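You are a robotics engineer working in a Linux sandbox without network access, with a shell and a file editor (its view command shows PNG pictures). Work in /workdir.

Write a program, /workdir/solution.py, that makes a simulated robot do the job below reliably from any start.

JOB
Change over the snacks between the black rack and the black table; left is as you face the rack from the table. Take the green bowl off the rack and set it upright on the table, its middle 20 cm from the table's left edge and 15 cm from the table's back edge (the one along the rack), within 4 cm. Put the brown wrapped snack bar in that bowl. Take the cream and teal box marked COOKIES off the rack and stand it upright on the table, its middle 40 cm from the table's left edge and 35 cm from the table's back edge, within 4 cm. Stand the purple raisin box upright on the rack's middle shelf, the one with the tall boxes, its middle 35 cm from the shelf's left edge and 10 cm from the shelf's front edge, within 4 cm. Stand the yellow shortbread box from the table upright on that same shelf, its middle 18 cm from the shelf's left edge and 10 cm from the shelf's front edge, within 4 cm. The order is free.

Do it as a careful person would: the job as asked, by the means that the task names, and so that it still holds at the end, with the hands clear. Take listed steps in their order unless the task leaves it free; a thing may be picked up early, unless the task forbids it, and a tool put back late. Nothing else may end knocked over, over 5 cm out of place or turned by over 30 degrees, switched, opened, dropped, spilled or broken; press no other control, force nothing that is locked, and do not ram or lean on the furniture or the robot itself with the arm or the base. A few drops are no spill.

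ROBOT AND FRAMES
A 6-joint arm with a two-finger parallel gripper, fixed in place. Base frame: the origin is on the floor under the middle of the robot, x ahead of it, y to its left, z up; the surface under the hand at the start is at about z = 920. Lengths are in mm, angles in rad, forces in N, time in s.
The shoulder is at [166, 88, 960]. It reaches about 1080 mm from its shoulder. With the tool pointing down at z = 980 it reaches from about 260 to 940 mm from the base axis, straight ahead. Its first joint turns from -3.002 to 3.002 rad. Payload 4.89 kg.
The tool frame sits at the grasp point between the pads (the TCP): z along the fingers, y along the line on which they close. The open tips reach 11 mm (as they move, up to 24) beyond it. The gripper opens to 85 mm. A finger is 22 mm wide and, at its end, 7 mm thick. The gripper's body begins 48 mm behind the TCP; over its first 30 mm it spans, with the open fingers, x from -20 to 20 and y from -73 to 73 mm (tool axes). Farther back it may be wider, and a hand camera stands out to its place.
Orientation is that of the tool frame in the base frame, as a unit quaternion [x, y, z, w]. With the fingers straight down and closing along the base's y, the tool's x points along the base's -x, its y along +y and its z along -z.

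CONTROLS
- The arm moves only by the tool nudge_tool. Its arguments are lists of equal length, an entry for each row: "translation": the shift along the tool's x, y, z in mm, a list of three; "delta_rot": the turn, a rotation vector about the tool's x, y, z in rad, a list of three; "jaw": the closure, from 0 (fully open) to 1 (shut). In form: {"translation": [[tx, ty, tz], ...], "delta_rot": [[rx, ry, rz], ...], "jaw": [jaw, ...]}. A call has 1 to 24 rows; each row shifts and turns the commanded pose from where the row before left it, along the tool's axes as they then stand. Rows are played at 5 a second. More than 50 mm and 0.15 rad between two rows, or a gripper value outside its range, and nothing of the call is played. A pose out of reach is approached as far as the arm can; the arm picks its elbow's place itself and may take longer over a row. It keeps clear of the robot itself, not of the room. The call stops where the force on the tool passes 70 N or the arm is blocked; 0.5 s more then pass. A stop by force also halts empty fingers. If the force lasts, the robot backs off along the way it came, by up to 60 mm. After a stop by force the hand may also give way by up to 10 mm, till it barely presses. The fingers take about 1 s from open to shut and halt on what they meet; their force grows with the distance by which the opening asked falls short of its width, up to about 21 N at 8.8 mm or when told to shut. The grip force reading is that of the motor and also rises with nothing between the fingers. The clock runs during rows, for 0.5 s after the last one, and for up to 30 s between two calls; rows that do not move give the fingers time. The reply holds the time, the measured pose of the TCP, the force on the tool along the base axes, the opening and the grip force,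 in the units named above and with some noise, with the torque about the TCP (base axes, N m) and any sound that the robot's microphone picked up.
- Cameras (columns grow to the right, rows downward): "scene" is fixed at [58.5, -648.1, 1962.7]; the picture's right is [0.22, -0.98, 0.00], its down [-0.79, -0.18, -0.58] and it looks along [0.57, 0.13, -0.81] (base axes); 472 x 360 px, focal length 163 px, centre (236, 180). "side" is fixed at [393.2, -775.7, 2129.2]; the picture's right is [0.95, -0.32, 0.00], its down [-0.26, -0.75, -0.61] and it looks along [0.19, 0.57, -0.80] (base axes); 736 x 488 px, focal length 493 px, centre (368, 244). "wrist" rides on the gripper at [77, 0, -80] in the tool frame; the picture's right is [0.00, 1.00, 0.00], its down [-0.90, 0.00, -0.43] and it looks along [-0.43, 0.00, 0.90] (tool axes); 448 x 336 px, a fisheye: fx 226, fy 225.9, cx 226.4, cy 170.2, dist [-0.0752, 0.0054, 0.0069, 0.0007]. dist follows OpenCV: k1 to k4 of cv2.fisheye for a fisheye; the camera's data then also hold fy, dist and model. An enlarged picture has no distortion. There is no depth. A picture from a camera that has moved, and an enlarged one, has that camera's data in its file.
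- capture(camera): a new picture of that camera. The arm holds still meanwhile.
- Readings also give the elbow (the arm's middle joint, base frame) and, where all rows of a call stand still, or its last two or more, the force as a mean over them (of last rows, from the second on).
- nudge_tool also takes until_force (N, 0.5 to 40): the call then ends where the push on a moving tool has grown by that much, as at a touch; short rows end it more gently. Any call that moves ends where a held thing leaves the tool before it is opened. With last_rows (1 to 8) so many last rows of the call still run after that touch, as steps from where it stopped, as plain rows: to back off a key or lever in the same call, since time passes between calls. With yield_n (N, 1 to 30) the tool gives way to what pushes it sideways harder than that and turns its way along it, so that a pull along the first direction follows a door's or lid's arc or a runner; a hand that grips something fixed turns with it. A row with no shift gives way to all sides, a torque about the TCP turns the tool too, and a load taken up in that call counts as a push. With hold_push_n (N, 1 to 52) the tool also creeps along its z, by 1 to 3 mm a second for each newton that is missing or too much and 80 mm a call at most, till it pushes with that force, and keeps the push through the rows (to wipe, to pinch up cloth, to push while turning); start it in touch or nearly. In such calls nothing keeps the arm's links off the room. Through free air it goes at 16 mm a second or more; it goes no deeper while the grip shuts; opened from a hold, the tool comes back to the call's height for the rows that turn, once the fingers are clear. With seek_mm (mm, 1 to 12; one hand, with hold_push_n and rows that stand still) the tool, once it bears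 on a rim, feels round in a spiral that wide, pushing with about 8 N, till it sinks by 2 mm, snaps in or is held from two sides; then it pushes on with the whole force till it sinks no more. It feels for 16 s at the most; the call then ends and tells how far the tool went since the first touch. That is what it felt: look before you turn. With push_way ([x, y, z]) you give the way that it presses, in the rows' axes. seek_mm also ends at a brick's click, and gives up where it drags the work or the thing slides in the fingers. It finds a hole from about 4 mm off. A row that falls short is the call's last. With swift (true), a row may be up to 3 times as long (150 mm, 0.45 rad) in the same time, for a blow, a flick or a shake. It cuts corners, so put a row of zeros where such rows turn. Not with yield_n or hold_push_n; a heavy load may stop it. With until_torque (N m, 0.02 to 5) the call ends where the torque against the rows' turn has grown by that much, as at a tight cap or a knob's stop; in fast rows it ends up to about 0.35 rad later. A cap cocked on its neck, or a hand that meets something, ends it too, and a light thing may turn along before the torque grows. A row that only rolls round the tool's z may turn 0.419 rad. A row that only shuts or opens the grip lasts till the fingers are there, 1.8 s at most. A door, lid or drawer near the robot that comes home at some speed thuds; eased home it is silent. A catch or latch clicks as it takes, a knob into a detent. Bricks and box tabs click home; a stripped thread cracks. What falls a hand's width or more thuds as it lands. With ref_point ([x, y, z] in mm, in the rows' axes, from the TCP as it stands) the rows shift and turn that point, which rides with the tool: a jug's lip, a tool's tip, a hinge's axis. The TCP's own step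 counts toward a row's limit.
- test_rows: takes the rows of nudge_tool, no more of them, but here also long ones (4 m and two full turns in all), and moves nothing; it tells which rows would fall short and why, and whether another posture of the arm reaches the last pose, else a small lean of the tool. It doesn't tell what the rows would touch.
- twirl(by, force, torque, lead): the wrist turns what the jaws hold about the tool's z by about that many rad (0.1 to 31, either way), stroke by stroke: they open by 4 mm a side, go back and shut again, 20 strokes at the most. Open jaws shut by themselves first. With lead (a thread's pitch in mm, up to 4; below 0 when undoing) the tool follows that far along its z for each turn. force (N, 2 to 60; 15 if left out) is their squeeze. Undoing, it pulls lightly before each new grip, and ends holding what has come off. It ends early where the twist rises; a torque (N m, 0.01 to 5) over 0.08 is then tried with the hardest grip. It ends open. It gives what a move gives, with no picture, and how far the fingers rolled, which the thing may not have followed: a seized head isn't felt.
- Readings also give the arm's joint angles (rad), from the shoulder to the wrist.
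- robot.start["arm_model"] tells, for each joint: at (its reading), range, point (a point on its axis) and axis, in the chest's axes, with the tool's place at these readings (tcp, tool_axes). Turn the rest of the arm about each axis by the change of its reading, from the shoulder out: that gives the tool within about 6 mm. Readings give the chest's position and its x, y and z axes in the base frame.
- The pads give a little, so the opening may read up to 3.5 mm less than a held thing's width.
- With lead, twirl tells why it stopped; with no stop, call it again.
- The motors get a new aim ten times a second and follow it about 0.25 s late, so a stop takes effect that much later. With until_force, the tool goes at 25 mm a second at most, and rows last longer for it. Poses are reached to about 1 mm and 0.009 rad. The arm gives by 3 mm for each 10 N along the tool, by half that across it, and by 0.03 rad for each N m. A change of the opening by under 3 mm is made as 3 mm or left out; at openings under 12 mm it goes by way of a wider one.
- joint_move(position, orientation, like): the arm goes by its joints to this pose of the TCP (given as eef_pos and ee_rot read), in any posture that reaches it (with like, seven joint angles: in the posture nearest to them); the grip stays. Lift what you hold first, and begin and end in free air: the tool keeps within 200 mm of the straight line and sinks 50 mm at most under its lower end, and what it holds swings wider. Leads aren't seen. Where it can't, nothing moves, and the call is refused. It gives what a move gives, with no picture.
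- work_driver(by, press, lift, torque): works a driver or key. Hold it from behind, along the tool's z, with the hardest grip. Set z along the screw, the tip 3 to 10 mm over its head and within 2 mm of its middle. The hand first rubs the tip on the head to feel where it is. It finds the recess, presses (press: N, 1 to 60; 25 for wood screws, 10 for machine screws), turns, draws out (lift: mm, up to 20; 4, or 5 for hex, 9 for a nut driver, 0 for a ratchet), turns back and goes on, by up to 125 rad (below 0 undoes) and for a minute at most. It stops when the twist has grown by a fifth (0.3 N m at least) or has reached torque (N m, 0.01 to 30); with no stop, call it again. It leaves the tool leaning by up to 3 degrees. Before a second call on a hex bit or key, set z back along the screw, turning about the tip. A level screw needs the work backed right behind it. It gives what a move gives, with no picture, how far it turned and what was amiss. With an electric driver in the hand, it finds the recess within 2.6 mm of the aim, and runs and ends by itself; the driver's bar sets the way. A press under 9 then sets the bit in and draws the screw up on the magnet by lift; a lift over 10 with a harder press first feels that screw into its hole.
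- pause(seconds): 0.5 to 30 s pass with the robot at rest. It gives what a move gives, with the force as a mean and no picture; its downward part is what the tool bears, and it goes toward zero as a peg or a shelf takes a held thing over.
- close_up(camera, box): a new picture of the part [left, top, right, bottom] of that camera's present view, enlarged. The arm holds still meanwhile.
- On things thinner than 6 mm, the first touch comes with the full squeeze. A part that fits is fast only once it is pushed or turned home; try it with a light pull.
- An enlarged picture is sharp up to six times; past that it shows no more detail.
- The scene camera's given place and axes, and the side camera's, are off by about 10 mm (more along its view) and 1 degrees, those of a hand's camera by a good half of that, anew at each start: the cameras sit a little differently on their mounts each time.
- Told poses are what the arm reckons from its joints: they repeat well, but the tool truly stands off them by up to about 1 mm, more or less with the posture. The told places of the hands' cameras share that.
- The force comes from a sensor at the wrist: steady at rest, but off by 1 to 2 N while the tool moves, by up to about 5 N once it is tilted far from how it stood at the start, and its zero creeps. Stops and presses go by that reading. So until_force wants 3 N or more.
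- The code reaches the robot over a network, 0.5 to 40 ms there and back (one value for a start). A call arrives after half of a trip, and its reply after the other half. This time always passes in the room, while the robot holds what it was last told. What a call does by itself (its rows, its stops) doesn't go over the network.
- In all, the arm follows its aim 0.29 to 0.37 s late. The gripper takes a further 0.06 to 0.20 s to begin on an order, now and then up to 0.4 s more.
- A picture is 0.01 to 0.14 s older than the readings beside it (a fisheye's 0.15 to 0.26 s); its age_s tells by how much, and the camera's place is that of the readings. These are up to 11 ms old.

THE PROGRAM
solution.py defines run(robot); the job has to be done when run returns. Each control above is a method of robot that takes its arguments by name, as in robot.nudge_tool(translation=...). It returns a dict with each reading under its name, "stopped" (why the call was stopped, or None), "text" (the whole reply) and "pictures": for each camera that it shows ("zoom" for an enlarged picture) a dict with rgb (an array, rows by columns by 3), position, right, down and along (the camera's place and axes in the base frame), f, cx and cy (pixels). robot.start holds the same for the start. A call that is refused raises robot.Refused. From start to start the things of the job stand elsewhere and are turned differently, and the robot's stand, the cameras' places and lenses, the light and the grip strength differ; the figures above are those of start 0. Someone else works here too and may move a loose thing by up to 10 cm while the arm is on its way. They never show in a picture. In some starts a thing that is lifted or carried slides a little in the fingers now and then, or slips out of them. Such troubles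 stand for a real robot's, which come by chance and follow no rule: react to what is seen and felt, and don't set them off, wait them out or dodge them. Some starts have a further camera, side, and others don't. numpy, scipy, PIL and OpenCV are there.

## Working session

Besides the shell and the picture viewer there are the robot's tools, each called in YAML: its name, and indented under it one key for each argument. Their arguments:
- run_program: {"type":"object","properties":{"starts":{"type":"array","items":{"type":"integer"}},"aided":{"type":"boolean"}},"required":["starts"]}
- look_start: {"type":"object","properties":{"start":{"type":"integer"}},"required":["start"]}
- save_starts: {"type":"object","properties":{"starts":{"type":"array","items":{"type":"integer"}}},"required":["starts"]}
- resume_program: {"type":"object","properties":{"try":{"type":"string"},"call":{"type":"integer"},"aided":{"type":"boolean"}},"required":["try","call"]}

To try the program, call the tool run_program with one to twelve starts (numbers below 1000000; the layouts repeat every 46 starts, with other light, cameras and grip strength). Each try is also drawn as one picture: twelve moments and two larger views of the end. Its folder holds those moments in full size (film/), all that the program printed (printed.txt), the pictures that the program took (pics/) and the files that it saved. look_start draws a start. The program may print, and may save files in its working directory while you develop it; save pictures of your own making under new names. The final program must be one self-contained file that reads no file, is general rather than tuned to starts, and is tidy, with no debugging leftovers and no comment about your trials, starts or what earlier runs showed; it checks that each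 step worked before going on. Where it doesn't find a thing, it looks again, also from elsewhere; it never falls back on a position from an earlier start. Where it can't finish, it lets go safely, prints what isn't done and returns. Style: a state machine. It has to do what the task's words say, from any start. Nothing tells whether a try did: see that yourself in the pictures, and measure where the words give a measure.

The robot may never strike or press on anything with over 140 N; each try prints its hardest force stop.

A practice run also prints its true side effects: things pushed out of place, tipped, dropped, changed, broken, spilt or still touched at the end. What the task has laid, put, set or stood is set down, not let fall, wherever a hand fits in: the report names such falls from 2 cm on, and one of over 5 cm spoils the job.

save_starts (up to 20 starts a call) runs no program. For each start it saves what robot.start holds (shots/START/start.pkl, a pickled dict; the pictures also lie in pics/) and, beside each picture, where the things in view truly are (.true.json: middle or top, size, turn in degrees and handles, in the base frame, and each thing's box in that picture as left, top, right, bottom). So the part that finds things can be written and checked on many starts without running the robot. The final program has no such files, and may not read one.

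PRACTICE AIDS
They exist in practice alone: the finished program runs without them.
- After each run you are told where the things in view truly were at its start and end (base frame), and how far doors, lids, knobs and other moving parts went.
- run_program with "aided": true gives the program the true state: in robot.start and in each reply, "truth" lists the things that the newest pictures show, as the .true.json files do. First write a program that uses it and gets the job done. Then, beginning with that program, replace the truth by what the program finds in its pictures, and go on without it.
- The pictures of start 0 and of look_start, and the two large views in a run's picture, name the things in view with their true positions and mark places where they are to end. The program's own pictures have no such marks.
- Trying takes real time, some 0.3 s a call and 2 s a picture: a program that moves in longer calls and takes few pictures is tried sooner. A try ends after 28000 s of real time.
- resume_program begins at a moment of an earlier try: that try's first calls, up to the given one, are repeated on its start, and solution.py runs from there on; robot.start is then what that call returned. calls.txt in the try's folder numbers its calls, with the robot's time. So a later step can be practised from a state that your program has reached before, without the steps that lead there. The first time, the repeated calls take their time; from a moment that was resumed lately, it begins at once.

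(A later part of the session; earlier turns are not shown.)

```bash
cd /workdir && cat src/50_job.py
```

```text
# ----------------------------------------------------------------------------
# The job
# ----------------------------------------------------------------------------
class Job:
    """A state machine: each state is a method that returns the next one."""
    GOAL_TOLERANCE, MAY_BE_MOVED, POOR_PLAN = 27.0, 100.0, 50.0
    TRIES_EACH, MOST_TROUBLES = 8, 25
    # Drawn-in postures from which the hand camera looks round without coming near any furniture.
    LOOKOUTS = np.array([(0.2, -0.66, 1.45, 1.5, 1.85, -2.45), (-0.7, -0.66, 1.45, 1.6, 1.95, -2.45),
                         (-0.75, -0.66, 1.45, 1.5, 2.25, -2.45)])
    # For each top, the points to look at in a search, and from how far.
    SWEEPS = {TABLE_Z: ([(250, -480, TABLE_Z), (550, -300, TABLE_Z), (300, -180, TABLE_Z)], 480),
              SHELF_Z: ([(230, 190, SHELF_Z + 30), (470, 170, SHELF_Z + 50), (370, 200, SHELF_Z + 40)], 380)}

    def __init__(self, robot):
        self.robot, self.things, self.driver = robot, job_things(), Driver(robot)
        self.arm, self.planner = self.driver.arm, Planner(self.driver, self.things)
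        self.eyes, self.bowl, self.bar = Eyes(self.driver, self.things), self.things[0], self.things[-1]
        self.tries, self.parked, self.alarms = Counter(), Counter(), Counter()
        self.troubles, self.room_found, self.checked, self.slipped = 0, False, set(), set()
        self.thing = self.plan = self.hold = self.place = None

    def run(self):
        state = self.find_room
        while state is not None:
            try:
                state = state()
            except (Trouble, self.robot.Refused) as trouble:
                print(f"{state.__name__}: {trouble}")
                self.troubles += 1
                state = self.recover if self.troubles < self.MOST_TROUBLES else \
                    self.give_up if self.troubles == self.MOST_TROUBLES else self.finish

    # States ------------------------------------------------------------------
    def find_room(self):
        """Draws the arm in, looks round and finds the table; each new attempt tips the camera further."""
        self.driver.gauge_grip()
        space, q = Space(self.arm, [], FULL_OPENING), self.driver.joints
        for posture in [[max(q[0], -0.8), *FOLDED[1:5], q[5]], *self.LOOKOUTS - vec(0, 0, 0, 0.15, 0, 0) * self.troubles]:
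            self.travel(space.by_joints(self.driver.joints, posture), space)
            self.eyes.snap()
        self.room_found = self.eyes.find_room()
        if not self.room_found:
            raise Trouble("the table is not to be made out")
        return self.survey

    def survey(self):
        """Looks over the table and the shelf for the things."""
        self.sweep(TABLE_Z, least_gap=45)
        self.room_found = self.eyes.tune()
        if not self.room_found:
            raise Trouble("the table is not where it seemed to be")
        views = {TABLE_Z: self.eyes.first_views[:], SHELF_Z: self.sweep(SHELF_Z)}
        for thing in self.things:
            thing.pose, sure = self.eyes.search(thing, views[thing.top], places_on(thing.top, 13))
            thing.doubt = 0.0 if sure else 25.0
        return self.choose

    def choose(self):
        """Picks the next thing to move and plans how; only if none can go to its goal is one put aside."""
        self.update()
        for make_room in (False, True):
            for thing in self.things:
                if not self.is_waiting(thing) or (thing is self.bar and self.is_waiting(self.bowl) and not make_room):
                    continue
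                self.update(thing, self.bowl if thing is self.bar else thing)
                self.plan = self.plan_for(thing, make_room) if self.is_waiting(thing) else None
                if self.plan is not None:
                    self.thing = thing
                    self.tries[thing] += 1
                    return self.approach
        return self.inspect

    def approach(self):
        """Takes the open hand to just before the thing, and looks whether it is still there."""
        thing, path = self.thing, self.plan.path
        space = self.planner.space(thing.open_to)
        self.checked.clear()
        self.driver.set_opening(thing.open_to)
        self.travel(path, space)
        if self.eyes.follow(thing, self.eyes.snap()) is thing.pose or self.alarms[thing] >= 2:
            return self.swing_round if self.plan.grip is None else self.take
        print(f"The {thing.name} is not where it was.")
        before, thing.doubt = thing.pose, self.MAY_BE_MOVED
        near = Space(self.arm, [thing.whereabouts()], thing.open_to).gaps(path) < 24
        self.travel(path[max(np.argmax(near) - 2, 0):][::-1], space)
        self.driver.set_opening(FULL_OPENING)
        self.update(thing)
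        self.alarms[thing] += thing.pose is not None and thing.strayed(before) < 10
        return self.choose

    def swing_round(self):
        """Turns a box with a stroke of the shut fingers."""
        stroke, line = self.plan.stroke, self.driver.line
        self.thing.doubt = 40.0
        self.driver.set_opening(0)
        if not line(stroke.tool, 5, until_force=6):
            line(stroke.tool.shifted(stroke.pull), 4, until_force=8)
            line(self.driver.tool.towards(stroke.tool, 0.15), 5)
        line(self.driver.tool.shifted(stroke.before.p - stroke.tool.p), 8)
        self.driver.set_opening(FULL_OPENING)
        return self.choose

    def take(self):
        """Closes in and grips."""
        thing, grip = self.thing, self.plan.grip
        thing.doubt = 30.0
        if self.driver.line(grip.tool, 5, until_force=6):
            raise Trouble(f"the hand met something on its way to the {thing.name}")
        if thing.grip_force is None:
            self.driver.set_opening(0)
        else:
            self.driver.squeeze(thing.width - thing.pad_give, thing.grip_force)
        if not self.is_holding(thing):
            raise Trouble(f"the fingers did not close on the {thing.name}")
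        self.hold = grip.hold
        return self.lift

    def lift(self):
        raised = self.planner.lift_off(self.thing, self.driver.tool, self.hold, self.plan.low)
        if raised is not None:
            self.check(self.driver.line(raised, 6))
        return self.carry

    def carry(self):
        """Takes the held thing to just over its place."""
        thing, plan = self.thing, self.plan
        places = self.planner.places(thing, self.hold, plan.poses, plan.pose_cost, self.driver.joints, plan.low)
        for i in [i for i in (0, 3, 12, 40) if i < len(places)]:
            path = self.planner.carry_route(thing, self.hold, self.driver.joints, places[i], plan.low)
            if path is not None:
                self.place = places[i]
                self.travel(path, self.planner.carrying(thing, self.hold), 0.7)
                self.check_bowl()
                return self.set_down
        raise Trouble(f"there is no way to carry the {thing.name}")

    def set_down(self):
        """Lowers the thing until it touches; a touch that comes early has to come twice."""
        touched_at = -np.inf
        for height, step in ((20, 5), *[(-14, 1.8)] * 4):
            stopped = self.driver.line(self.place.tool.shifted(UP * height), step, until_force=4)
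            self.check()
            if stopped:
                height = self.driver.tool.p[2] - self.place.tool.p[2]
                if height < 7:
                    return self.release
                if abs(height - touched_at) < 2.5:
                    self.check_bowl()
                    return self.release
                touched_at = height
        raise Trouble(f"the {self.thing.name} did not touch down")

    def release(self):
        thing, place = self.thing, self.place
        self.driver.set_opening(thing.release_to, rows=4)
        self.let_go(doubt=12.0)
        self.slipped.discard(thing)
        self.check(self.driver.line(self.driver.tool.shifted(place.after.p - place.tool.p), 10))
        self.driver.set_opening(FULL_OPENING)
        return self.choose

    def recover(self):
        """Goes on with a thing that is still in the hand; else draws the hand back to look anew."""
        thing = self.thing
        if not self.room_found:
            return self.find_room if self.troubles < 3 else self.finish
        if self.hold is not None and self.is_holding(thing):
            self.tries[thing] += 1
            if self.tries[thing] == self.TRIES_EACH - 2:
                self.plan.poses, self.plan.pose_cost = self.planner.parking_poses(thing)
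            return self.lift if self.tries[thing] <= self.TRIES_EACH else self.give_up
        if self.hold is not None:
            self.let_go(self.MAY_BE_MOVED)
            self.slipped.add(thing)
        self.draw_back()
        return self.choose

    def inspect(self):
        """Looks at all that has not been seen since the last move; what is not right is taken up again."""
        seen = len(self.checked)
        self.update(*self.things)
        return self.choose if len(self.checked) > seen else self.finish

    def give_up(self):
        """Lowers a held thing on to whatever is under it and lets go."""
        if self.hold is not None:
            if self.is_holding(self.thing) and not self.driver.line(self.driver.tool.shifted(-UP * 500), 3, until_force=5):
                return self.finish
            self.let_go(self.MAY_BE_MOVED)
            self.draw_back()
        return self.finish

    def finish(self):
        undone = [thing.name for thing in self.things if not self.is_done(thing)]
        print("Not done: " + ", ".join(undone) if undone else "All done.")

    # What the states know ----------------------------------------------------
    def is_done(self, thing):
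        if thing.pose is None or thing.doubt:
            return False
        if thing is self.bar:
            return self.bowl.contains(thing.pose)
        offset = thing.pose.p - UP * thing.size[2] / 2 - thing.goal
        return thing.upright and np.hypot(*offset[:2]) < self.GOAL_TOLERANCE and abs(offset[2]) < 15

    def is_waiting(self, thing):
        """A thing that has slipped from the fingers is set down anew even if it landed on its goal."""
        if thing.pose is None or self.tries[thing] >= self.TRIES_EACH:
            return False
        return thing in self.slipped or not self.is_done(thing)

    def is_holding(self, thing):
        return self.driver.grip > 3 and max(thing.width - 9, 1.5) < self.driver.opening < thing.width + 7

    def check(self, stopped=None):
        if self.hold is not None and not self.is_holding(self.thing):
            raise Trouble(f"the {self.thing.name} has left the fingers")
        if stopped:
            raise Trouble(stopped)

    def check_bowl(self):
        """Looks whether the bowl is still under the bar; if it is not, the bar goes back on the table for now."""
        bowl, bar = self.bowl, self.bar
        if self.thing is bar and bowl.contains(self.place.pose) and self.alarms[bar, bowl] < 2:
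            pose = self.eyes.follow(bowl, self.eyes.snap(), [bar.block(self.driver.tool * self.hold)])
            if pose is not bowl.pose:
                bowl.pose, bowl.doubt = pose or bowl.pose, 15.0 if pose else self.MAY_BE_MOVED
                self.alarms[bar, bowl] += 1
                self.plan.poses, self.plan.pose_cost = self.planner.parking_poses(bar)
                raise Trouble("the bowl is not where it was")

    def plan_for(self, thing, make_room):
        """A good transfer to the goal; failing that, one to a place from which the thing is easier to take."""
        if thing is self.bar and self.bowl.pose is None:
            return None
        plan, is_box = self.planner.transfer(thing, *self.planner.goal_poses(thing)), isinstance(thing, Box)
        if plan and (plan.cost < self.POOR_PLAN or not is_box or thing.on_shelf or self.parked[thing]):
            return plan
        if self.is_done(thing) or self.parked[thing] >= 4:
            return plan
        if not make_room and not (is_box and thing.on_shelf):
            return None
        parking = self.planner.parking_poses(thing)
        detour = self.planner.transfer(thing, *parking)
        if not detour and is_box and thing.on_shelf and thing.upright:
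            detour = self.planner.transfer(thing, *parking, pinch=True) or self.planner.stroke(thing)
        self.parked[thing] += bool(detour)
        return detour or plan

    # Moving ------------------------------------------------------------------
    def travel(self, path, space, pace=1.0):
        self.check(self.driver.follow(path, pace * np.interp(space.gaps(path), [10, 50], [0.35, 0.95])))

    def let_go(self, doubt):
        """Notes that the thing is out of the hand, somewhere near where it was held."""
        thing = self.thing
        thing.pose, thing.doubt, self.hold = thing.resting(self.driver.tool * self.hold), doubt, None

    def draw_back(self):
        """Opens the hand and takes it away from the thing that it was at."""
        if self.thing is not None:
            self.driver.set_opening(self.thing.open_to, rows=3)
            way_out = self.planner.way_out(self.thing)
            if way_out is not None:
                self.driver.line(way_out, 5, until_force=10)
        self.driver.set_opening(FULL_OPENING)

    # Looking -----------------------------------------------------------------
    def look_at(self, target, distance, hidden=(), least_gap=28, unlike=2):
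        """Takes a picture of a point from the best viewpoint that differs from those of the last pictures."""
        space = self.planner.space(self.driver.opening)
        views = self.planner.viewpoints(target, distance, space, hidden, least_gap, self.eyes.last_views[-unlike:])
        for i in [i for i in (0, 10, 50) if i < len(views)]:
            path = space.route(self.driver.joints, views.q[i], max(least_gap - 5, 24))
            if path is not None:
                self.travel(path, space)
                break
        return self.eyes.snap()

    def sweep(self, top, least_gap=28):
        spots, distance = self.SWEEPS[top]
        return [self.look_at(vec(*spot), distance, least_gap=least_gap) for spot in spots]

    def update(self, *wanted):
        """Looks at the wanted things and at all whose places are in doubt, unless that has just been done."""
        while True:
            due = [thing for thing in self.things if thing not in self.checked
                   and (thing in wanted or thing.pose is None or thing.doubt)]
            if not due:
                return
            thing = max(due, key=lambda thing: thing.doubt)
            if thing is self.bar and self.bowl not in self.checked and self.bowl.contains(thing.pose):
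                thing = self.bowl
            self.locate(thing)
            self.checked.add(thing)

    def locate(self, thing):
        """Looks closely where a thing should be and, failing that, searches its own top and then the other."""
        own = thing.top
        for top, lenient in ((None, False), (own, False), (TABLE_Z + SHELF_Z - own, False), (own, True)):
            if top is not None:
                thing.pose, thing.top = None, top
                thing.pose, thing.doubt = self.eyes.search(thing, self.sweep(top), places_on(top, 13))[0], 25.0
            if thing.pose is not None and self.look_closely(thing, lenient):
                return
        thing.pose, thing.top = None, own

    def look_closely(self, thing, lenient):
        """Fixes a thing's pose from two near views; tells whether it was there.

        If lenient, a doubtful fit will do once other views have given the same pose.
        """
        for attempt in range(3):
            aimed, distance = thing.pose.p, 300 + thing.doubt
            views = [self.look_at(aimed, distance, [thing], unlike=2 + 2 * (attempt > 0)) for _ in range(2)]
            pose, sure = self.eyes.search(thing, views, places_near(aimed, 190))
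            shift = np.linalg.norm(pose.p - aimed) if pose else np.inf
            if (sure and distance < 340 and shift < 110) or (lenient and attempt > 0 and shift < 6):
                thing.pose, thing.doubt = pose, 0.0
                self.note_the_rest(thing, views)
                return True
            if pose is None and attempt > 0:
                break
            thing.pose, thing.doubt = pose or thing.pose, 15.0 if sure else 35.0 if pose else self.MAY_BE_MOVED
        return False

    def note_the_rest(self, thing, views):
        """Takes from views of one thing what they show of the others."""
        if thing is self.bowl and self.eyes.finds_in(thing, self.bar, views):
            lie = about_z(self.bar.pose.yaw if self.bar.pose else 0)
            self.bar.pose, self.bar.doubt = Pose(thing.pose.p + UP * 12, lie), 0.0
            self.checked.add(self.bar)
        for other in self.things:
            if other is not thing and other not in self.checked and other.pose is not None and not other.doubt:
                if not (other is self.bar and self.is_done(other)) and self.eyes.misses(other, views):
                    other.doubt = self.MAY_BE_MOVED


def run(robot):
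    Job(robot).run()
```

```bash
cd /workdir && cat src/40_eyes.py src/42_fit.py
```

```text
# ----------------------------------------------------------------------------
# Pictures
# ----------------------------------------------------------------------------
def pick(image, pixels):
    """Samples an image between its pixels."""
    flat = np.clip(pixels.reshape(-1, 2), -9, 9999).astype(np.float32)
    count = len(flat)
    flat = np.pad(flat, ((0, 1024 - count % 1024), (0, 0))).reshape(-1, 1024, 2)
    values = cv2.remap(image, flat, None, cv2.INTER_LINEAR, borderMode=cv2.BORDER_REPLICATE)
    return values.reshape(-1, *image.shape[2:])[:count].reshape(*pixels.shape[:-1], *image.shape[2:])


class View:
    """A picture with its camera. One from the hand knows which of its pixels show the hand itself."""

    def __init__(self, picture, opening=None):
        self.rgb = np.ascontiguousarray(picture["rgb"])
        self.told = Pose(picture["position"], np.stack([picture["right"], picture["down"], picture["along"]], 1))
        self.camera = self.told
        self.focal, self.centre = vec(picture["f"], picture.get("fy", picture["f"])), vec(picture["cx"], picture["cy"])
        self.angles = np.linspace(0, 1.45, 600)
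        if picture.get("model") == "fisheye":
            self.radii = self.angles * np.polyval([*picture["dist"][::-1], 1], self.angles ** 2)
        else:
            self.radii = np.tan(self.angles)
        self.free = np.zeros(self.rgb.shape[:2], np.float32)
        self.free[3:-3, 3:-3] = 1
        if opening is not None:
            self._mask_hand(opening)

    def _mask_hand(self, opening):
        rows, columns = np.indices(self.free.shape)
        rays = self.rays(np.stack([columns, rows], -1))
        balls = hand_balls(opening)
        for (*centre, _), radius in zip(balls, balls[:, 3] + 3):
            centre = (centre - CAMERA_ON_HAND.p) @ CAMERA_ON_HAND.R
            if centre[2] > radius:
                self.free[rays @ centre > np.sqrt(centre @ centre - radius ** 2)] = 0
        self.free[3:] = np.minimum.accumulate(self.free[3:], axis=0)
        self.free[np.hypot(columns - self.centre[0], rows - self.centre[1]) > 0.96 * self.focal[0]] = 0

    def project(self, points):
        local = (points - self.camera.p) @ self.camera.R
        off_axis = np.hypot(local[..., 0], local[..., 1]) + 1e-9
        radius = np.interp(np.arctan2(off_axis, local[..., 2]), self.angles, self.radii, right=99)
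        return local[..., :2] * (radius / off_axis)[..., None] * self.focal + self.centre

    def rays(self, pixels):
        """The directions of pixels in the camera's own frame."""
        offset = (pixels - self.centre) / self.focal
        angle = np.interp(np.linalg.norm(offset, axis=-1), self.radii, self.angles)[..., None]
        return np.concatenate([unit(offset) * np.sin(angle), np.cos(angle)], -1)

    def shows(self, points, blocks=()):
        """True for points that are in the picture and hidden neither by the hand nor by a block."""
        shown = pick(self.free, self.project(points)) > 0.99
        for block in blocks:
            shown[shown] = ~block.crosses(self.camera.p, points[shown])
        return shown

    @cached_property
    def tones(self):
        """The logarithm of the colours: shade and colour cast only shift it."""
        return np.log(cv2.GaussianBlur(self.rgb.astype(np.float32), (0, 0), 0.7) + 10)

    @cached_property
    def burnt(self):
        """For each colour of each pixel, whether it is too bright for the camera."""
        return np.clip((self.tones - np.float32(np.log(240))) * 12, 0, 1)

    @cached_property
    def greenness(self):
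        """How much greener each pixel is than the greyest parts of the picture."""
        green = cv2.GaussianBlur(self.tones @ np.float32([-0.35, 1, -0.65]), (0, 0), 1)
        return green - np.float32(np.percentile(green[self.free > 0], 12))

    @cached_property
    def features(self):
        grey = cv2.cvtColor(self.rgb, cv2.COLOR_RGB2GRAY)
        spots, marks = cv2.SIFT_create(600, contrastThreshold=0.012).detectAndCompute(grey, self.free.astype(np.uint8))
        return self.rays(np.array([spot.pt for spot in spots]).reshape(-1, 2)), marks


MOUNT_LIMITS = vec(24, 24, 24, 8, 8, 8)


def mount_error(values):
    """A shift, and a turn given by how far it moves a point 200 mm away."""
    return Pose(values[:3], rotation(values[3:6] / 200))


def calibrate(views, start):
    """How the hand camera sits off its told place, from features that several views have in common."""
    pairs = []
    for i, j in combinations(range(len(views)), 2):
        (rays_a, marks_a), (rays_b, marks_b) = views[i].features, views[j].features
        if min(len(rays_a), len(rays_b)) > 1 and np.linalg.norm(views[i].told.p - views[j].told.p) > 40:
            for best, second in cv2.BFMatcher().knnMatch(marks_a, marks_b, 2):
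                if best.distance < 0.78 * second.distance:
                    pairs.append((i, j, *rays_a[best.queryIdx], *rays_b[best.trainIdx]))
    if len(pairs) < 30:
        return start
    pairs = np.array(pairs)
    told = Pose([view.told.p for view in views], [view.told.R for view in views])
    first, second = pairs[:, :2].T.astype(int)

    def misses(values):
        cameras = told * mount_error(values)
        a, b = ((cameras.R[k] @ rays[..., None])[..., 0] for k, rays in ((first, pairs[:, 2:5]), (second, pairs[:, 5:])))
        baseline = unit(cameras.p[second] - cameras.p[first])
        across_a, across_b = np.cross(baseline, a), np.cross(baseline, b)
        off_plane = (across_a * b).sum(1) / np.sqrt((across_a ** 2 + across_b ** 2).sum(1) + 1e-3)
        return np.concatenate([views[0].focal[0] * off_plane, np.tile(values / 25, 3)])

    def solved(values, scales):
        for scale in scales:
            result = least_squares(misses, values, bounds=(-MOUNT_LIMITS, MOUNT_LIMITS), loss="cauchy", f_scale=scale)
            values = result.x
        return result

    results = solved(np.zeros(6), (3, 1, 0.4)), solved(np.zeros(6), (0.8, 0.4)), solved(0.99 * start, (0.4,))
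    return min(results, key=lambda result: result.cost).x


def find_table(views):
    """The base's rough pose in the room: the table is a grey oblong amid the green of floor and walls."""
    cell, count = 12.0, 360
    x, y = grid(*[(np.arange(count) - count / 2) * cell] * 2)
    plane = np.stack([x, y, 0 * x + TABLE_Z], 1).reshape(count, count, 3)
    plans = []
    for view in views:
        shown = view.shows(plane) & (np.linalg.norm(plane - view.camera.p, axis=-1) < 4 * (view.camera.p[2] - TABLE_Z))
        green = np.clip(pick(view.greenness, view.project(plane)), 0, 0.13)
        plans.append(np.where(shown, green, np.nan).astype(np.float32))
    long, deep = round(TABLE_LENGTH / cell), round(TABLE_DEPTH / cell)
    left, back = (count // 2 + a.astype(int) for a in grid(np.arange(8, 55), np.arange(0, deep)))
    right, front = left + long, back - deep
    found = []
    for yaw in rad(np.arange(0, 360, 2.0)):
        turn = cv2.getRotationMatrix2D((count / 2, count / 2), np.degrees(yaw), 1)
        turned = np.array([cv2.warpAffine(plan, turn, plan.shape, borderValue=np.nan) for plan in plans])
        rise_x, rise_y = (np.nansum(np.roll(turned, -2, axis) - np.roll(turned, 2, axis), 0) for axis in (1, 2))
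        ends, sides = np.cumsum(rise_x, 1), np.cumsum(rise_y, 0)
        floor = np.nansum(np.maximum(turned - 0.06, 0), 0).cumsum(0).cumsum(1)
        score = (ends[right, back] - ends[right, front] - ends[left, back] + ends[left, front]
                 + sides[right, back] - sides[left, back] - sides[right, front] + sides[left, front]
                 - 0.12 * (floor[right, back] - floor[left, back] - floor[right, front] + floor[left, front]))
        i = np.argmax(score)
        found.append((score[i], yaw, count / 2 - left[i], count / 2 - back[i]))
    _, yaw, x, y = max(found)
    return Pose(vec(x, y, 0) * cell, about_z(yaw))


# ----------------------------------------------------------------------------
# Fitting shapes to pictures
# ----------------------------------------------------------------------------
class Shape:
    """The edges of a convex body as points, each with its direction and the normals of its two faces."""

    def __init__(self, corners, spacing):
        hull, rows = ConvexHull(corners), []
        for face, others in enumerate(hull.neighbors):
            for k, other in enumerate(others):
                normals = hull.equations[[face, other], :3]
                if face < other and normals[0] @ normals[1] < 0.999:
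                    a, b = corners[np.delete(hull.simplices[face], k)]
                    count = max(round(np.linalg.norm(b - a) / spacing), 1)
                    rows += [(a + (b - a) * (i + 0.5) / count, unit(b - a), *normals) for i in range(count)]
        self.points, self.along, self.first, self.second = np.array(rows).transpose(1, 0, 2)
        self.crease = (self.first * self.second).sum(1) < 0.3

    def seen_from(self, eye, pose):
        """The edges of the posed body (or a stack of them) as an eye sees them.

        out is the way across an edge that shows as a turn of 1 rad; rim marks the silhouette.
        """
        sight = self.points - pose.inverse().apply(eye[None])
        first, second = (sight * self.first).sum(-1) < 0, (sight * self.second).sum(-1) < 0
        out = unit(np.cross(self.along, sight)) * np.linalg.norm(sight, axis=-1, keepdims=True)
        out *= np.sign((out * (self.first + self.second)).sum(-1, keepdims=True))
        turned = Pose(0 * pose.p, pose.R)
        return Options(points=pose.apply(self.points), out=turned.apply(out), rim=first ^ second,
                       along=turned.apply(self.along), seen=(first ^ second) | (first & second & self.crease))


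def edge_profiles(view, edges, reach, likeness):
    """For each edge point and each offset across it, in pixels, how much the picture looks like that edge."""
    offsets = np.arange(-reach - 6, reach + 7) / view.focal[0]
    across = edges.points[:, None] + offsets[:, None] * edges.out[:, None]
    length = edges.along * np.maximum(np.linalg.norm(edges.out, axis=1, keepdims=True) / view.focal[0], 1)
    pixels = view.project(across + np.multiply.outer([-4, -2, 0, 2, 4], length)[:, :, None])
    step = np.linalg.norm(np.gradient(pick(view.tones, pixels).mean(0), axis=1), axis=-1)
    profile = step / (step + 0.035)
    if likeness is not None:
        like = uniform_filter1d(pick(likeness, pixels[2]), 5, axis=1)
        profile += 0.7 * edges.rim[:, None] * np.maximum(np.roll(like, 3, 1) - np.roll(like, -3, 1), -0.3)
    return np.where(pick(view.free, pixels[2]) > 0.99, profile, 0.3)[:, 6:-6]


def settle(shape, pose, views, blocks, moves, pivot, spans, likeness=lambda view: None):
    """Moves a body until its edges lie on those in the pictures; gives its pose, the fit and the points seen.

    moves are the ways in which it is free, each a shift and a turn about the pivot, to be taken by up to each span.
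    """
    steps = np.stack(grid(*[np.linspace(-1, 1, 13 if len(moves) > 2 else 25)] * len(moves)), 1)
    fit, count = 0.0, 0
    for span in spans:
        total, count = np.zeros(len(steps)), 0
        for view in views:
            edges = shape.seen_from(view.camera.p, pose)
            edges = edges[edges.seen & view.shows(edges.points, blocks)]
            if len(edges.points) < 6:
                continue
            shifts = moves[:, None, :3] + np.cross(moves[:, None, 3:], edges.points - pivot)
            gains = span * view.focal[0] * (shifts * edges.out).sum(-1) / (edges.out ** 2).sum(-1)
            reach = int(min(np.abs(gains).sum(0).max(), 70)) + 2
            profiles = edge_profiles(view, edges, reach, likeness(view))
            slack = int(np.median(np.abs(gains).max(0)) / 12) * 2 + 1
            profiles = (profiles + maximum_filter1d(profiles, slack, axis=1)) / 2
            rows = np.broadcast_to(np.arange(len(profiles)), (len(steps), len(profiles)))
            total += pick(profiles.astype(np.float32), np.stack([steps @ gains + reach, rows], -1)).sum(1)
            count += len(profiles)
        if count == 0:
            break
        best = np.argmax(total / count - 0.002 * (steps ** 2).sum(1))
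        move, fit = span * steps[best] @ moves, total[best] / count
        pose = Pose(pivot + move[:3], rotation(move[3:])) * pose.shifted(-pivot)
        pivot = pivot + move[:3]
    return pose, fit, count


def level_moves(radius):
    """The ways in which a body is free on a level top: the turn moves points at that radius as far as a shift."""
    return np.array([[1, 0, 0, 0, 0, 0], [0, 1, 0, 0, 0, 0], [0, 0, 0, 0, 0, 1 / radius]], float)
```

```bash
cd /workdir && cat src/44_find.py src/46_sight.py
```

```text
# ----------------------------------------------------------------------------
# Finding the things
# ----------------------------------------------------------------------------
TOPS = {TABLE_Z: ((25, 900), (-TABLE_DEPTH + 25, -15)), SHELF_Z: ((-40, 620), (SHELF_FRONT + 10, 450))}
SCREENS = [SHELF] + RACK[1:2] + RACK[3:]


def places_on(top, spacing):
    x, y = grid(*[np.arange(*limits, spacing) for limits in TOPS[top]])
    return np.stack([x, y, 0 * x + top], 1)


def places_near(point, radius):
    places = places_on(top_under(point), 12)
    return places[np.linalg.norm((places - point)[:, :2], axis=1) < radius]


def top_tones(view, top):
    """The tones of the table's or the shelf's top in a view."""
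    places = places_on(top, 18)
    return pick(view.tones, view.project(places[view.shows(places, SCREENS)]))


def unlike_best(poses, score, yaws=None):
    """The four poses that score best, leaving out those that are much like a better one."""
    found, yaws = [], 0 * score if yaws is None else yaws
    for _ in range(4):
        best = np.argmax(score)
        found.append(poses[best])
        apart = np.linalg.norm(poses.p - poses.p[best], axis=1) + 70 * np.abs(wrap(yaws - yaws[best], np.pi))
        score = np.where(apart < 30, -9, score)
    return found


class Finder:
    """Finds one thing by its colours and its shape."""

    def __init__(self, thing, cast):
        self.thing, self.cast, self.maps = thing, cast, {}
        self.fine, self.rough = Shape(thing.corners(), 7), Shape(thing.corners(), 35)
        self.inside = np.stack(grid(*np.outer(thing.size, [-0.36, -0.12, 0.12, 0.36])), 1)
        self.inside = self.inside[::3] * ([0.75, 0.75, 1] if isinstance(thing, Bowl) else 1)

    def colours(self, view, top):
        """Two maps of a view: where it has the thing's own hues, and where it looks like the thing at all."""
        if (view, top) not in self.maps:
            tones = view.tones - self.cast
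            chroma = tones[..., ::2] - tones[..., 1:2]
            white, slack = view.burnt.min(-1), 0.03 + 0.2 * isinstance(self.thing, Box) * view.burnt.max(-1)
            hued = 0.15 * self.thing.pale * white
            for hue in self.thing.hues:
                along, across = chroma @ unit(hue), chroma @ unit(hue[::-1] * [1, -1])
                strength = np.clip(along / np.linalg.norm(hue) * 3.3 - 0.5, 0, 1)
                hued = np.maximum(hued, strength * np.exp(-(across / (slack + 0.22 * np.abs(along))) ** 2))
            ground = top_tones(view, top)
            level = np.median(ground if len(ground) > 40 else view.tones[view.free > 0])
            pale = np.clip((view.tones.mean(-1) - level - 0.12) / 0.35, 0, 1)
            pale *= np.maximum(np.exp(-(np.linalg.norm(chroma - [0, -0.03], axis=-1) / 0.19) ** 4), white)
            self.maps[view, top] = np.dstack([hued, np.maximum(hued, self.thing.pale * pale)]).astype(np.float32)
        return self.maps[view, top]

    def coverage(self, points, views, top, blocks, wanted=None):
        """The two colour maps, averaged over the last axis of the points where views show them, and how much that is."""
        total, weight = np.zeros((*points(views[0]).shape[:-2], 2)), 0
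        for view in views:
            shown = view.shows(points(view), blocks) & (True if wanted is None else wanted(view))
            values = pick(self.colours(view, top), view.project(points(view)))
            total, weight = total + (values * shown[..., None]).mean(-2), weight + shown.mean(-1)
        return total / (weight[..., None] + 0.05), weight

    def silhouette(self, poses, views, top, blocks):
        """How well poses part the thing's colours from the rest; and the share of its own hues within."""
        inside = poses.apply(self.inside)
        within, weight = self.coverage(lambda view: inside, views, top, blocks)
        edges = {view: self.rough.seen_from(view.camera.p, poses) for view in views}
        rings = {view: e.points + 12 * unit(e.out) for view, e in edges.items()}
        around, _ = self.coverage(rings.get, views, top, blocks, lambda view: edges[view].rim)
        return (within[..., 1] - 0.6 * around[..., 1]) * np.minimum(weight / 0.6, 1), within[..., 0]

    def guesses(self, places, attitude, views, blocks):
        """A few unlike poses over the places that the colours speak for."""
        top, height = places[0, 2], np.abs(attitude[2]) @ self.thing.size
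        columns = places[:, None] + np.outer([0.15, 0.4, 0.65, 0.9], UP * height)
        within, weight = self.coverage(lambda view: columns, views, top, blocks)
        ring = places[:, None] + heading(rad(np.arange(0, 360, 60))) * 0.8 * self.thing.size.max()
        score = within[:, 1] + 0.3 * within[:, 0] - 0.5 * self.coverage(lambda view: ring, views, top, blocks)[0][:, 1]
        places = places[np.argsort(-score * np.minimum(weight, 1))[:220]]
        index, yaw = grid(range(len(places)), [0] if isinstance(self.thing, Bowl) else rad(np.arange(0, 180, 15)))
        poses = Pose(places[index.astype(int)] + UP * height / 2, about_z(yaw) @ attitude)
        score, hued = self.silhouette(poses, views, top, blocks)
        return unlike_best(poses, score + np.minimum(hued, 0.12), yaw)

    def fit_edges(self, pose, views, blocks, spans=(18, 7, 2.5)):
        top = top_under(pose.p)
        moves = level_moves(self.thing.size[0] / 2)[:2 if isinstance(self.thing, Bowl) else 3]
        return settle(self.fine, pose, views, blocks, moves, pose.p, spans,
                      lambda view: self.colours(view, top)[..., 1].copy())

    def refine(self, pose, views, blocks):
        """The pose with its edges fitted, and its merit: how well edges and colours agree with it."""
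        pose, fit, count = self.fit_edges(pose, views, blocks)
        score, hued = self.silhouette(pose, views, top_under(pose.p), blocks)
        return pose, (fit + score) * np.interp(count, [0, 60], [0.6, 1]) - 3 * max(0.08 - hued, 0)


class Eyes:
    """Keeps the hand camera's views, and reads the furniture and the things from them."""
    TABLE_TOP = Shape(np.stack(grid((0, TABLE_LENGTH), (-TABLE_DEPTH, 0), (TABLE_Z - 1, TABLE_Z)), 1), 14)
    VIEWS_TO_TUNE = 16
    LEAST_MERIT, SURE_MERIT = 1.1, 1.38

    def __init__(self, driver, things):
        self.driver, self.arm, self.things = driver, driver.arm, things
        pictures = driver.reading["pictures"]
        self.overview, self.first_views = View(pictures["scene"]), [View(pictures["wrist"], driver.opening)]
        self.last_views, self.mount, self.cast, self.tuned_with = [], np.zeros(6), None, 0

    def snap(self):
        self.driver.rest()
        view = View(self.driver.robot.capture(camera="wrist")["pictures"]["wrist"], self.driver.opening)
        view.camera = self.arm.base * view.told * mount_error(self.mount)
        self.last_views = self.last_views[-3:] + [view]
        if len(self.first_views) < self.VIEWS_TO_TUNE:
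            self.first_views.append(view)
        return view

    def stand_in(self, base):
        self.arm.stand_in(base)
        for view in self.first_views + self.last_views:
            view.camera = base * view.told * mount_error(self.mount)

    def find_room(self):
        """Finds the table with no knowledge of where it is; tells whether that worked."""
        self.stand_in(Pose(np.zeros(3)))
        self.stand_in(find_table([self.overview] + self.first_views))
        return self.fit_table() > 0.68

    def fit_table(self):
        """Puts the table's edges on those in the pictures; tells how well they fit."""
        fits = [settle(self.TABLE_TOP, Pose(np.zeros(3)), self.first_views, [SHELF] + RACK[1:] + STOCK[3:],
                       level_moves(700), vec(300, -400, TABLE_Z), spans, lambda view: 1 - np.clip(view.greenness * 10, 0, 1))
                for spans in ((50, 18, 7, 3), (16, 6, 3))]
        error, fit, _ = max(fits, key=lambda fit: fit[1])
        self.stand_in(error.inverse() * self.arm.base)
        return fit

    def tune(self):
        """Works out the camera's mount, the table's place and the colour cast; tells whether all agree."""
        self.mount, self.tuned_with = calibrate(self.first_views, self.mount), len(self.first_views)
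        self.stand_in(self.arm.base)
        tones = np.concatenate([top_tones(view, TABLE_Z) for view in self.first_views])
        self.cast = np.median(tones - tones[:, 1:2], 0)
        return self.fit_table() > 0.76

    def neighbours(self, thing):
        """The blocks of the other standing things whose places are known."""
        return [other.block() for other in self.things
                if other is not thing and other.pose is not None and not other.doubt and not isinstance(other, Bar)]

    def search(self, thing, views, places):
        """The pose over the places that suits the thing best, or None; and whether that is beyond doubt."""
        if self.tuned_with < len(self.first_views):
            self.tune()
        finder, neighbours = Finder(thing, self.cast), self.neighbours(thing)
        best, merit = None, self.LEAST_MERIT
        for attitude in thing.attitudes:
            poses = finder.guesses(places, attitude, views, SCREENS + neighbours)
            if thing.pose is not None and abs(thing.pose.R[2] @ attitude[2]) > 0.8:
                poses.append(thing.resting(thing.pose))
            for pose in poses:
                pose, worth = finder.refine(pose, views, SCREENS + neighbours)
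                if worth > merit and least_gap(pose.apply(finder.inside)[None], 0, neighbours + STOCK)[0] > -4:
                    best, merit = pose, worth
            if merit > self.SURE_MERIT:
                break
        return best, merit > self.SURE_MERIT

    def follow(self, thing, view, held=()):
        """The thing's pose if a close view bears it out, else one near it that fits the view, else None."""
        finder, blocks = Finder(thing, self.cast), SCREENS + self.neighbours(thing) + list(held)
        own = finder.fit_edges(thing.pose, [view], blocks, (5, 2))[1]
        places = places_near(thing.pose.p, 115)
        shifted = Pose(places + UP * (thing.pose.p[2] - thing.top), np.tile(thing.pose.R, (len(places), 1, 1)))
        rivals = unlike_best(shifted, finder.silhouette(shifted, [view], thing.top, blocks)[0])
        rivals = [finder.fit_edges(pose, [view], blocks) for pose in rivals]
        rivals = [(pose, fit) for pose, fit, count in rivals if count > 20 and thing.strayed(pose) > 16]
        rival, fit = max(rivals + [(None, 0.95)], key=lambda rival: rival[1])
        return thing.pose if own > max(0.85, fit - 0.18) else rival

    def misses(self, thing, views):
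        """Whether views that were taken for something else show that the thing has gone from its place."""
        views = [view for view in views if np.linalg.norm(view.camera.p - thing.pose.p) < 600]
        finder = Finder(thing, self.cast)
        _, fit, count = settle(finder.fine, thing.pose, views, SCREENS + self.neighbours(thing),
                               level_moves(thing.size[0] / 2), thing.pose.p, (12, 4))
        return count > 70 and fit < 0.58

    def finds_in(self, bowl, bar, views):
        """Whether the bowl shows the bar's colours within."""
        inside = bowl.pose.apply(bowl.rings(24, [(10, 25), (24, 25), (38, 28)]))
        return Finder(bar, self.cast).coverage(lambda view: inside, views, bowl.top, SCREENS)[0][0] > 0.15
```

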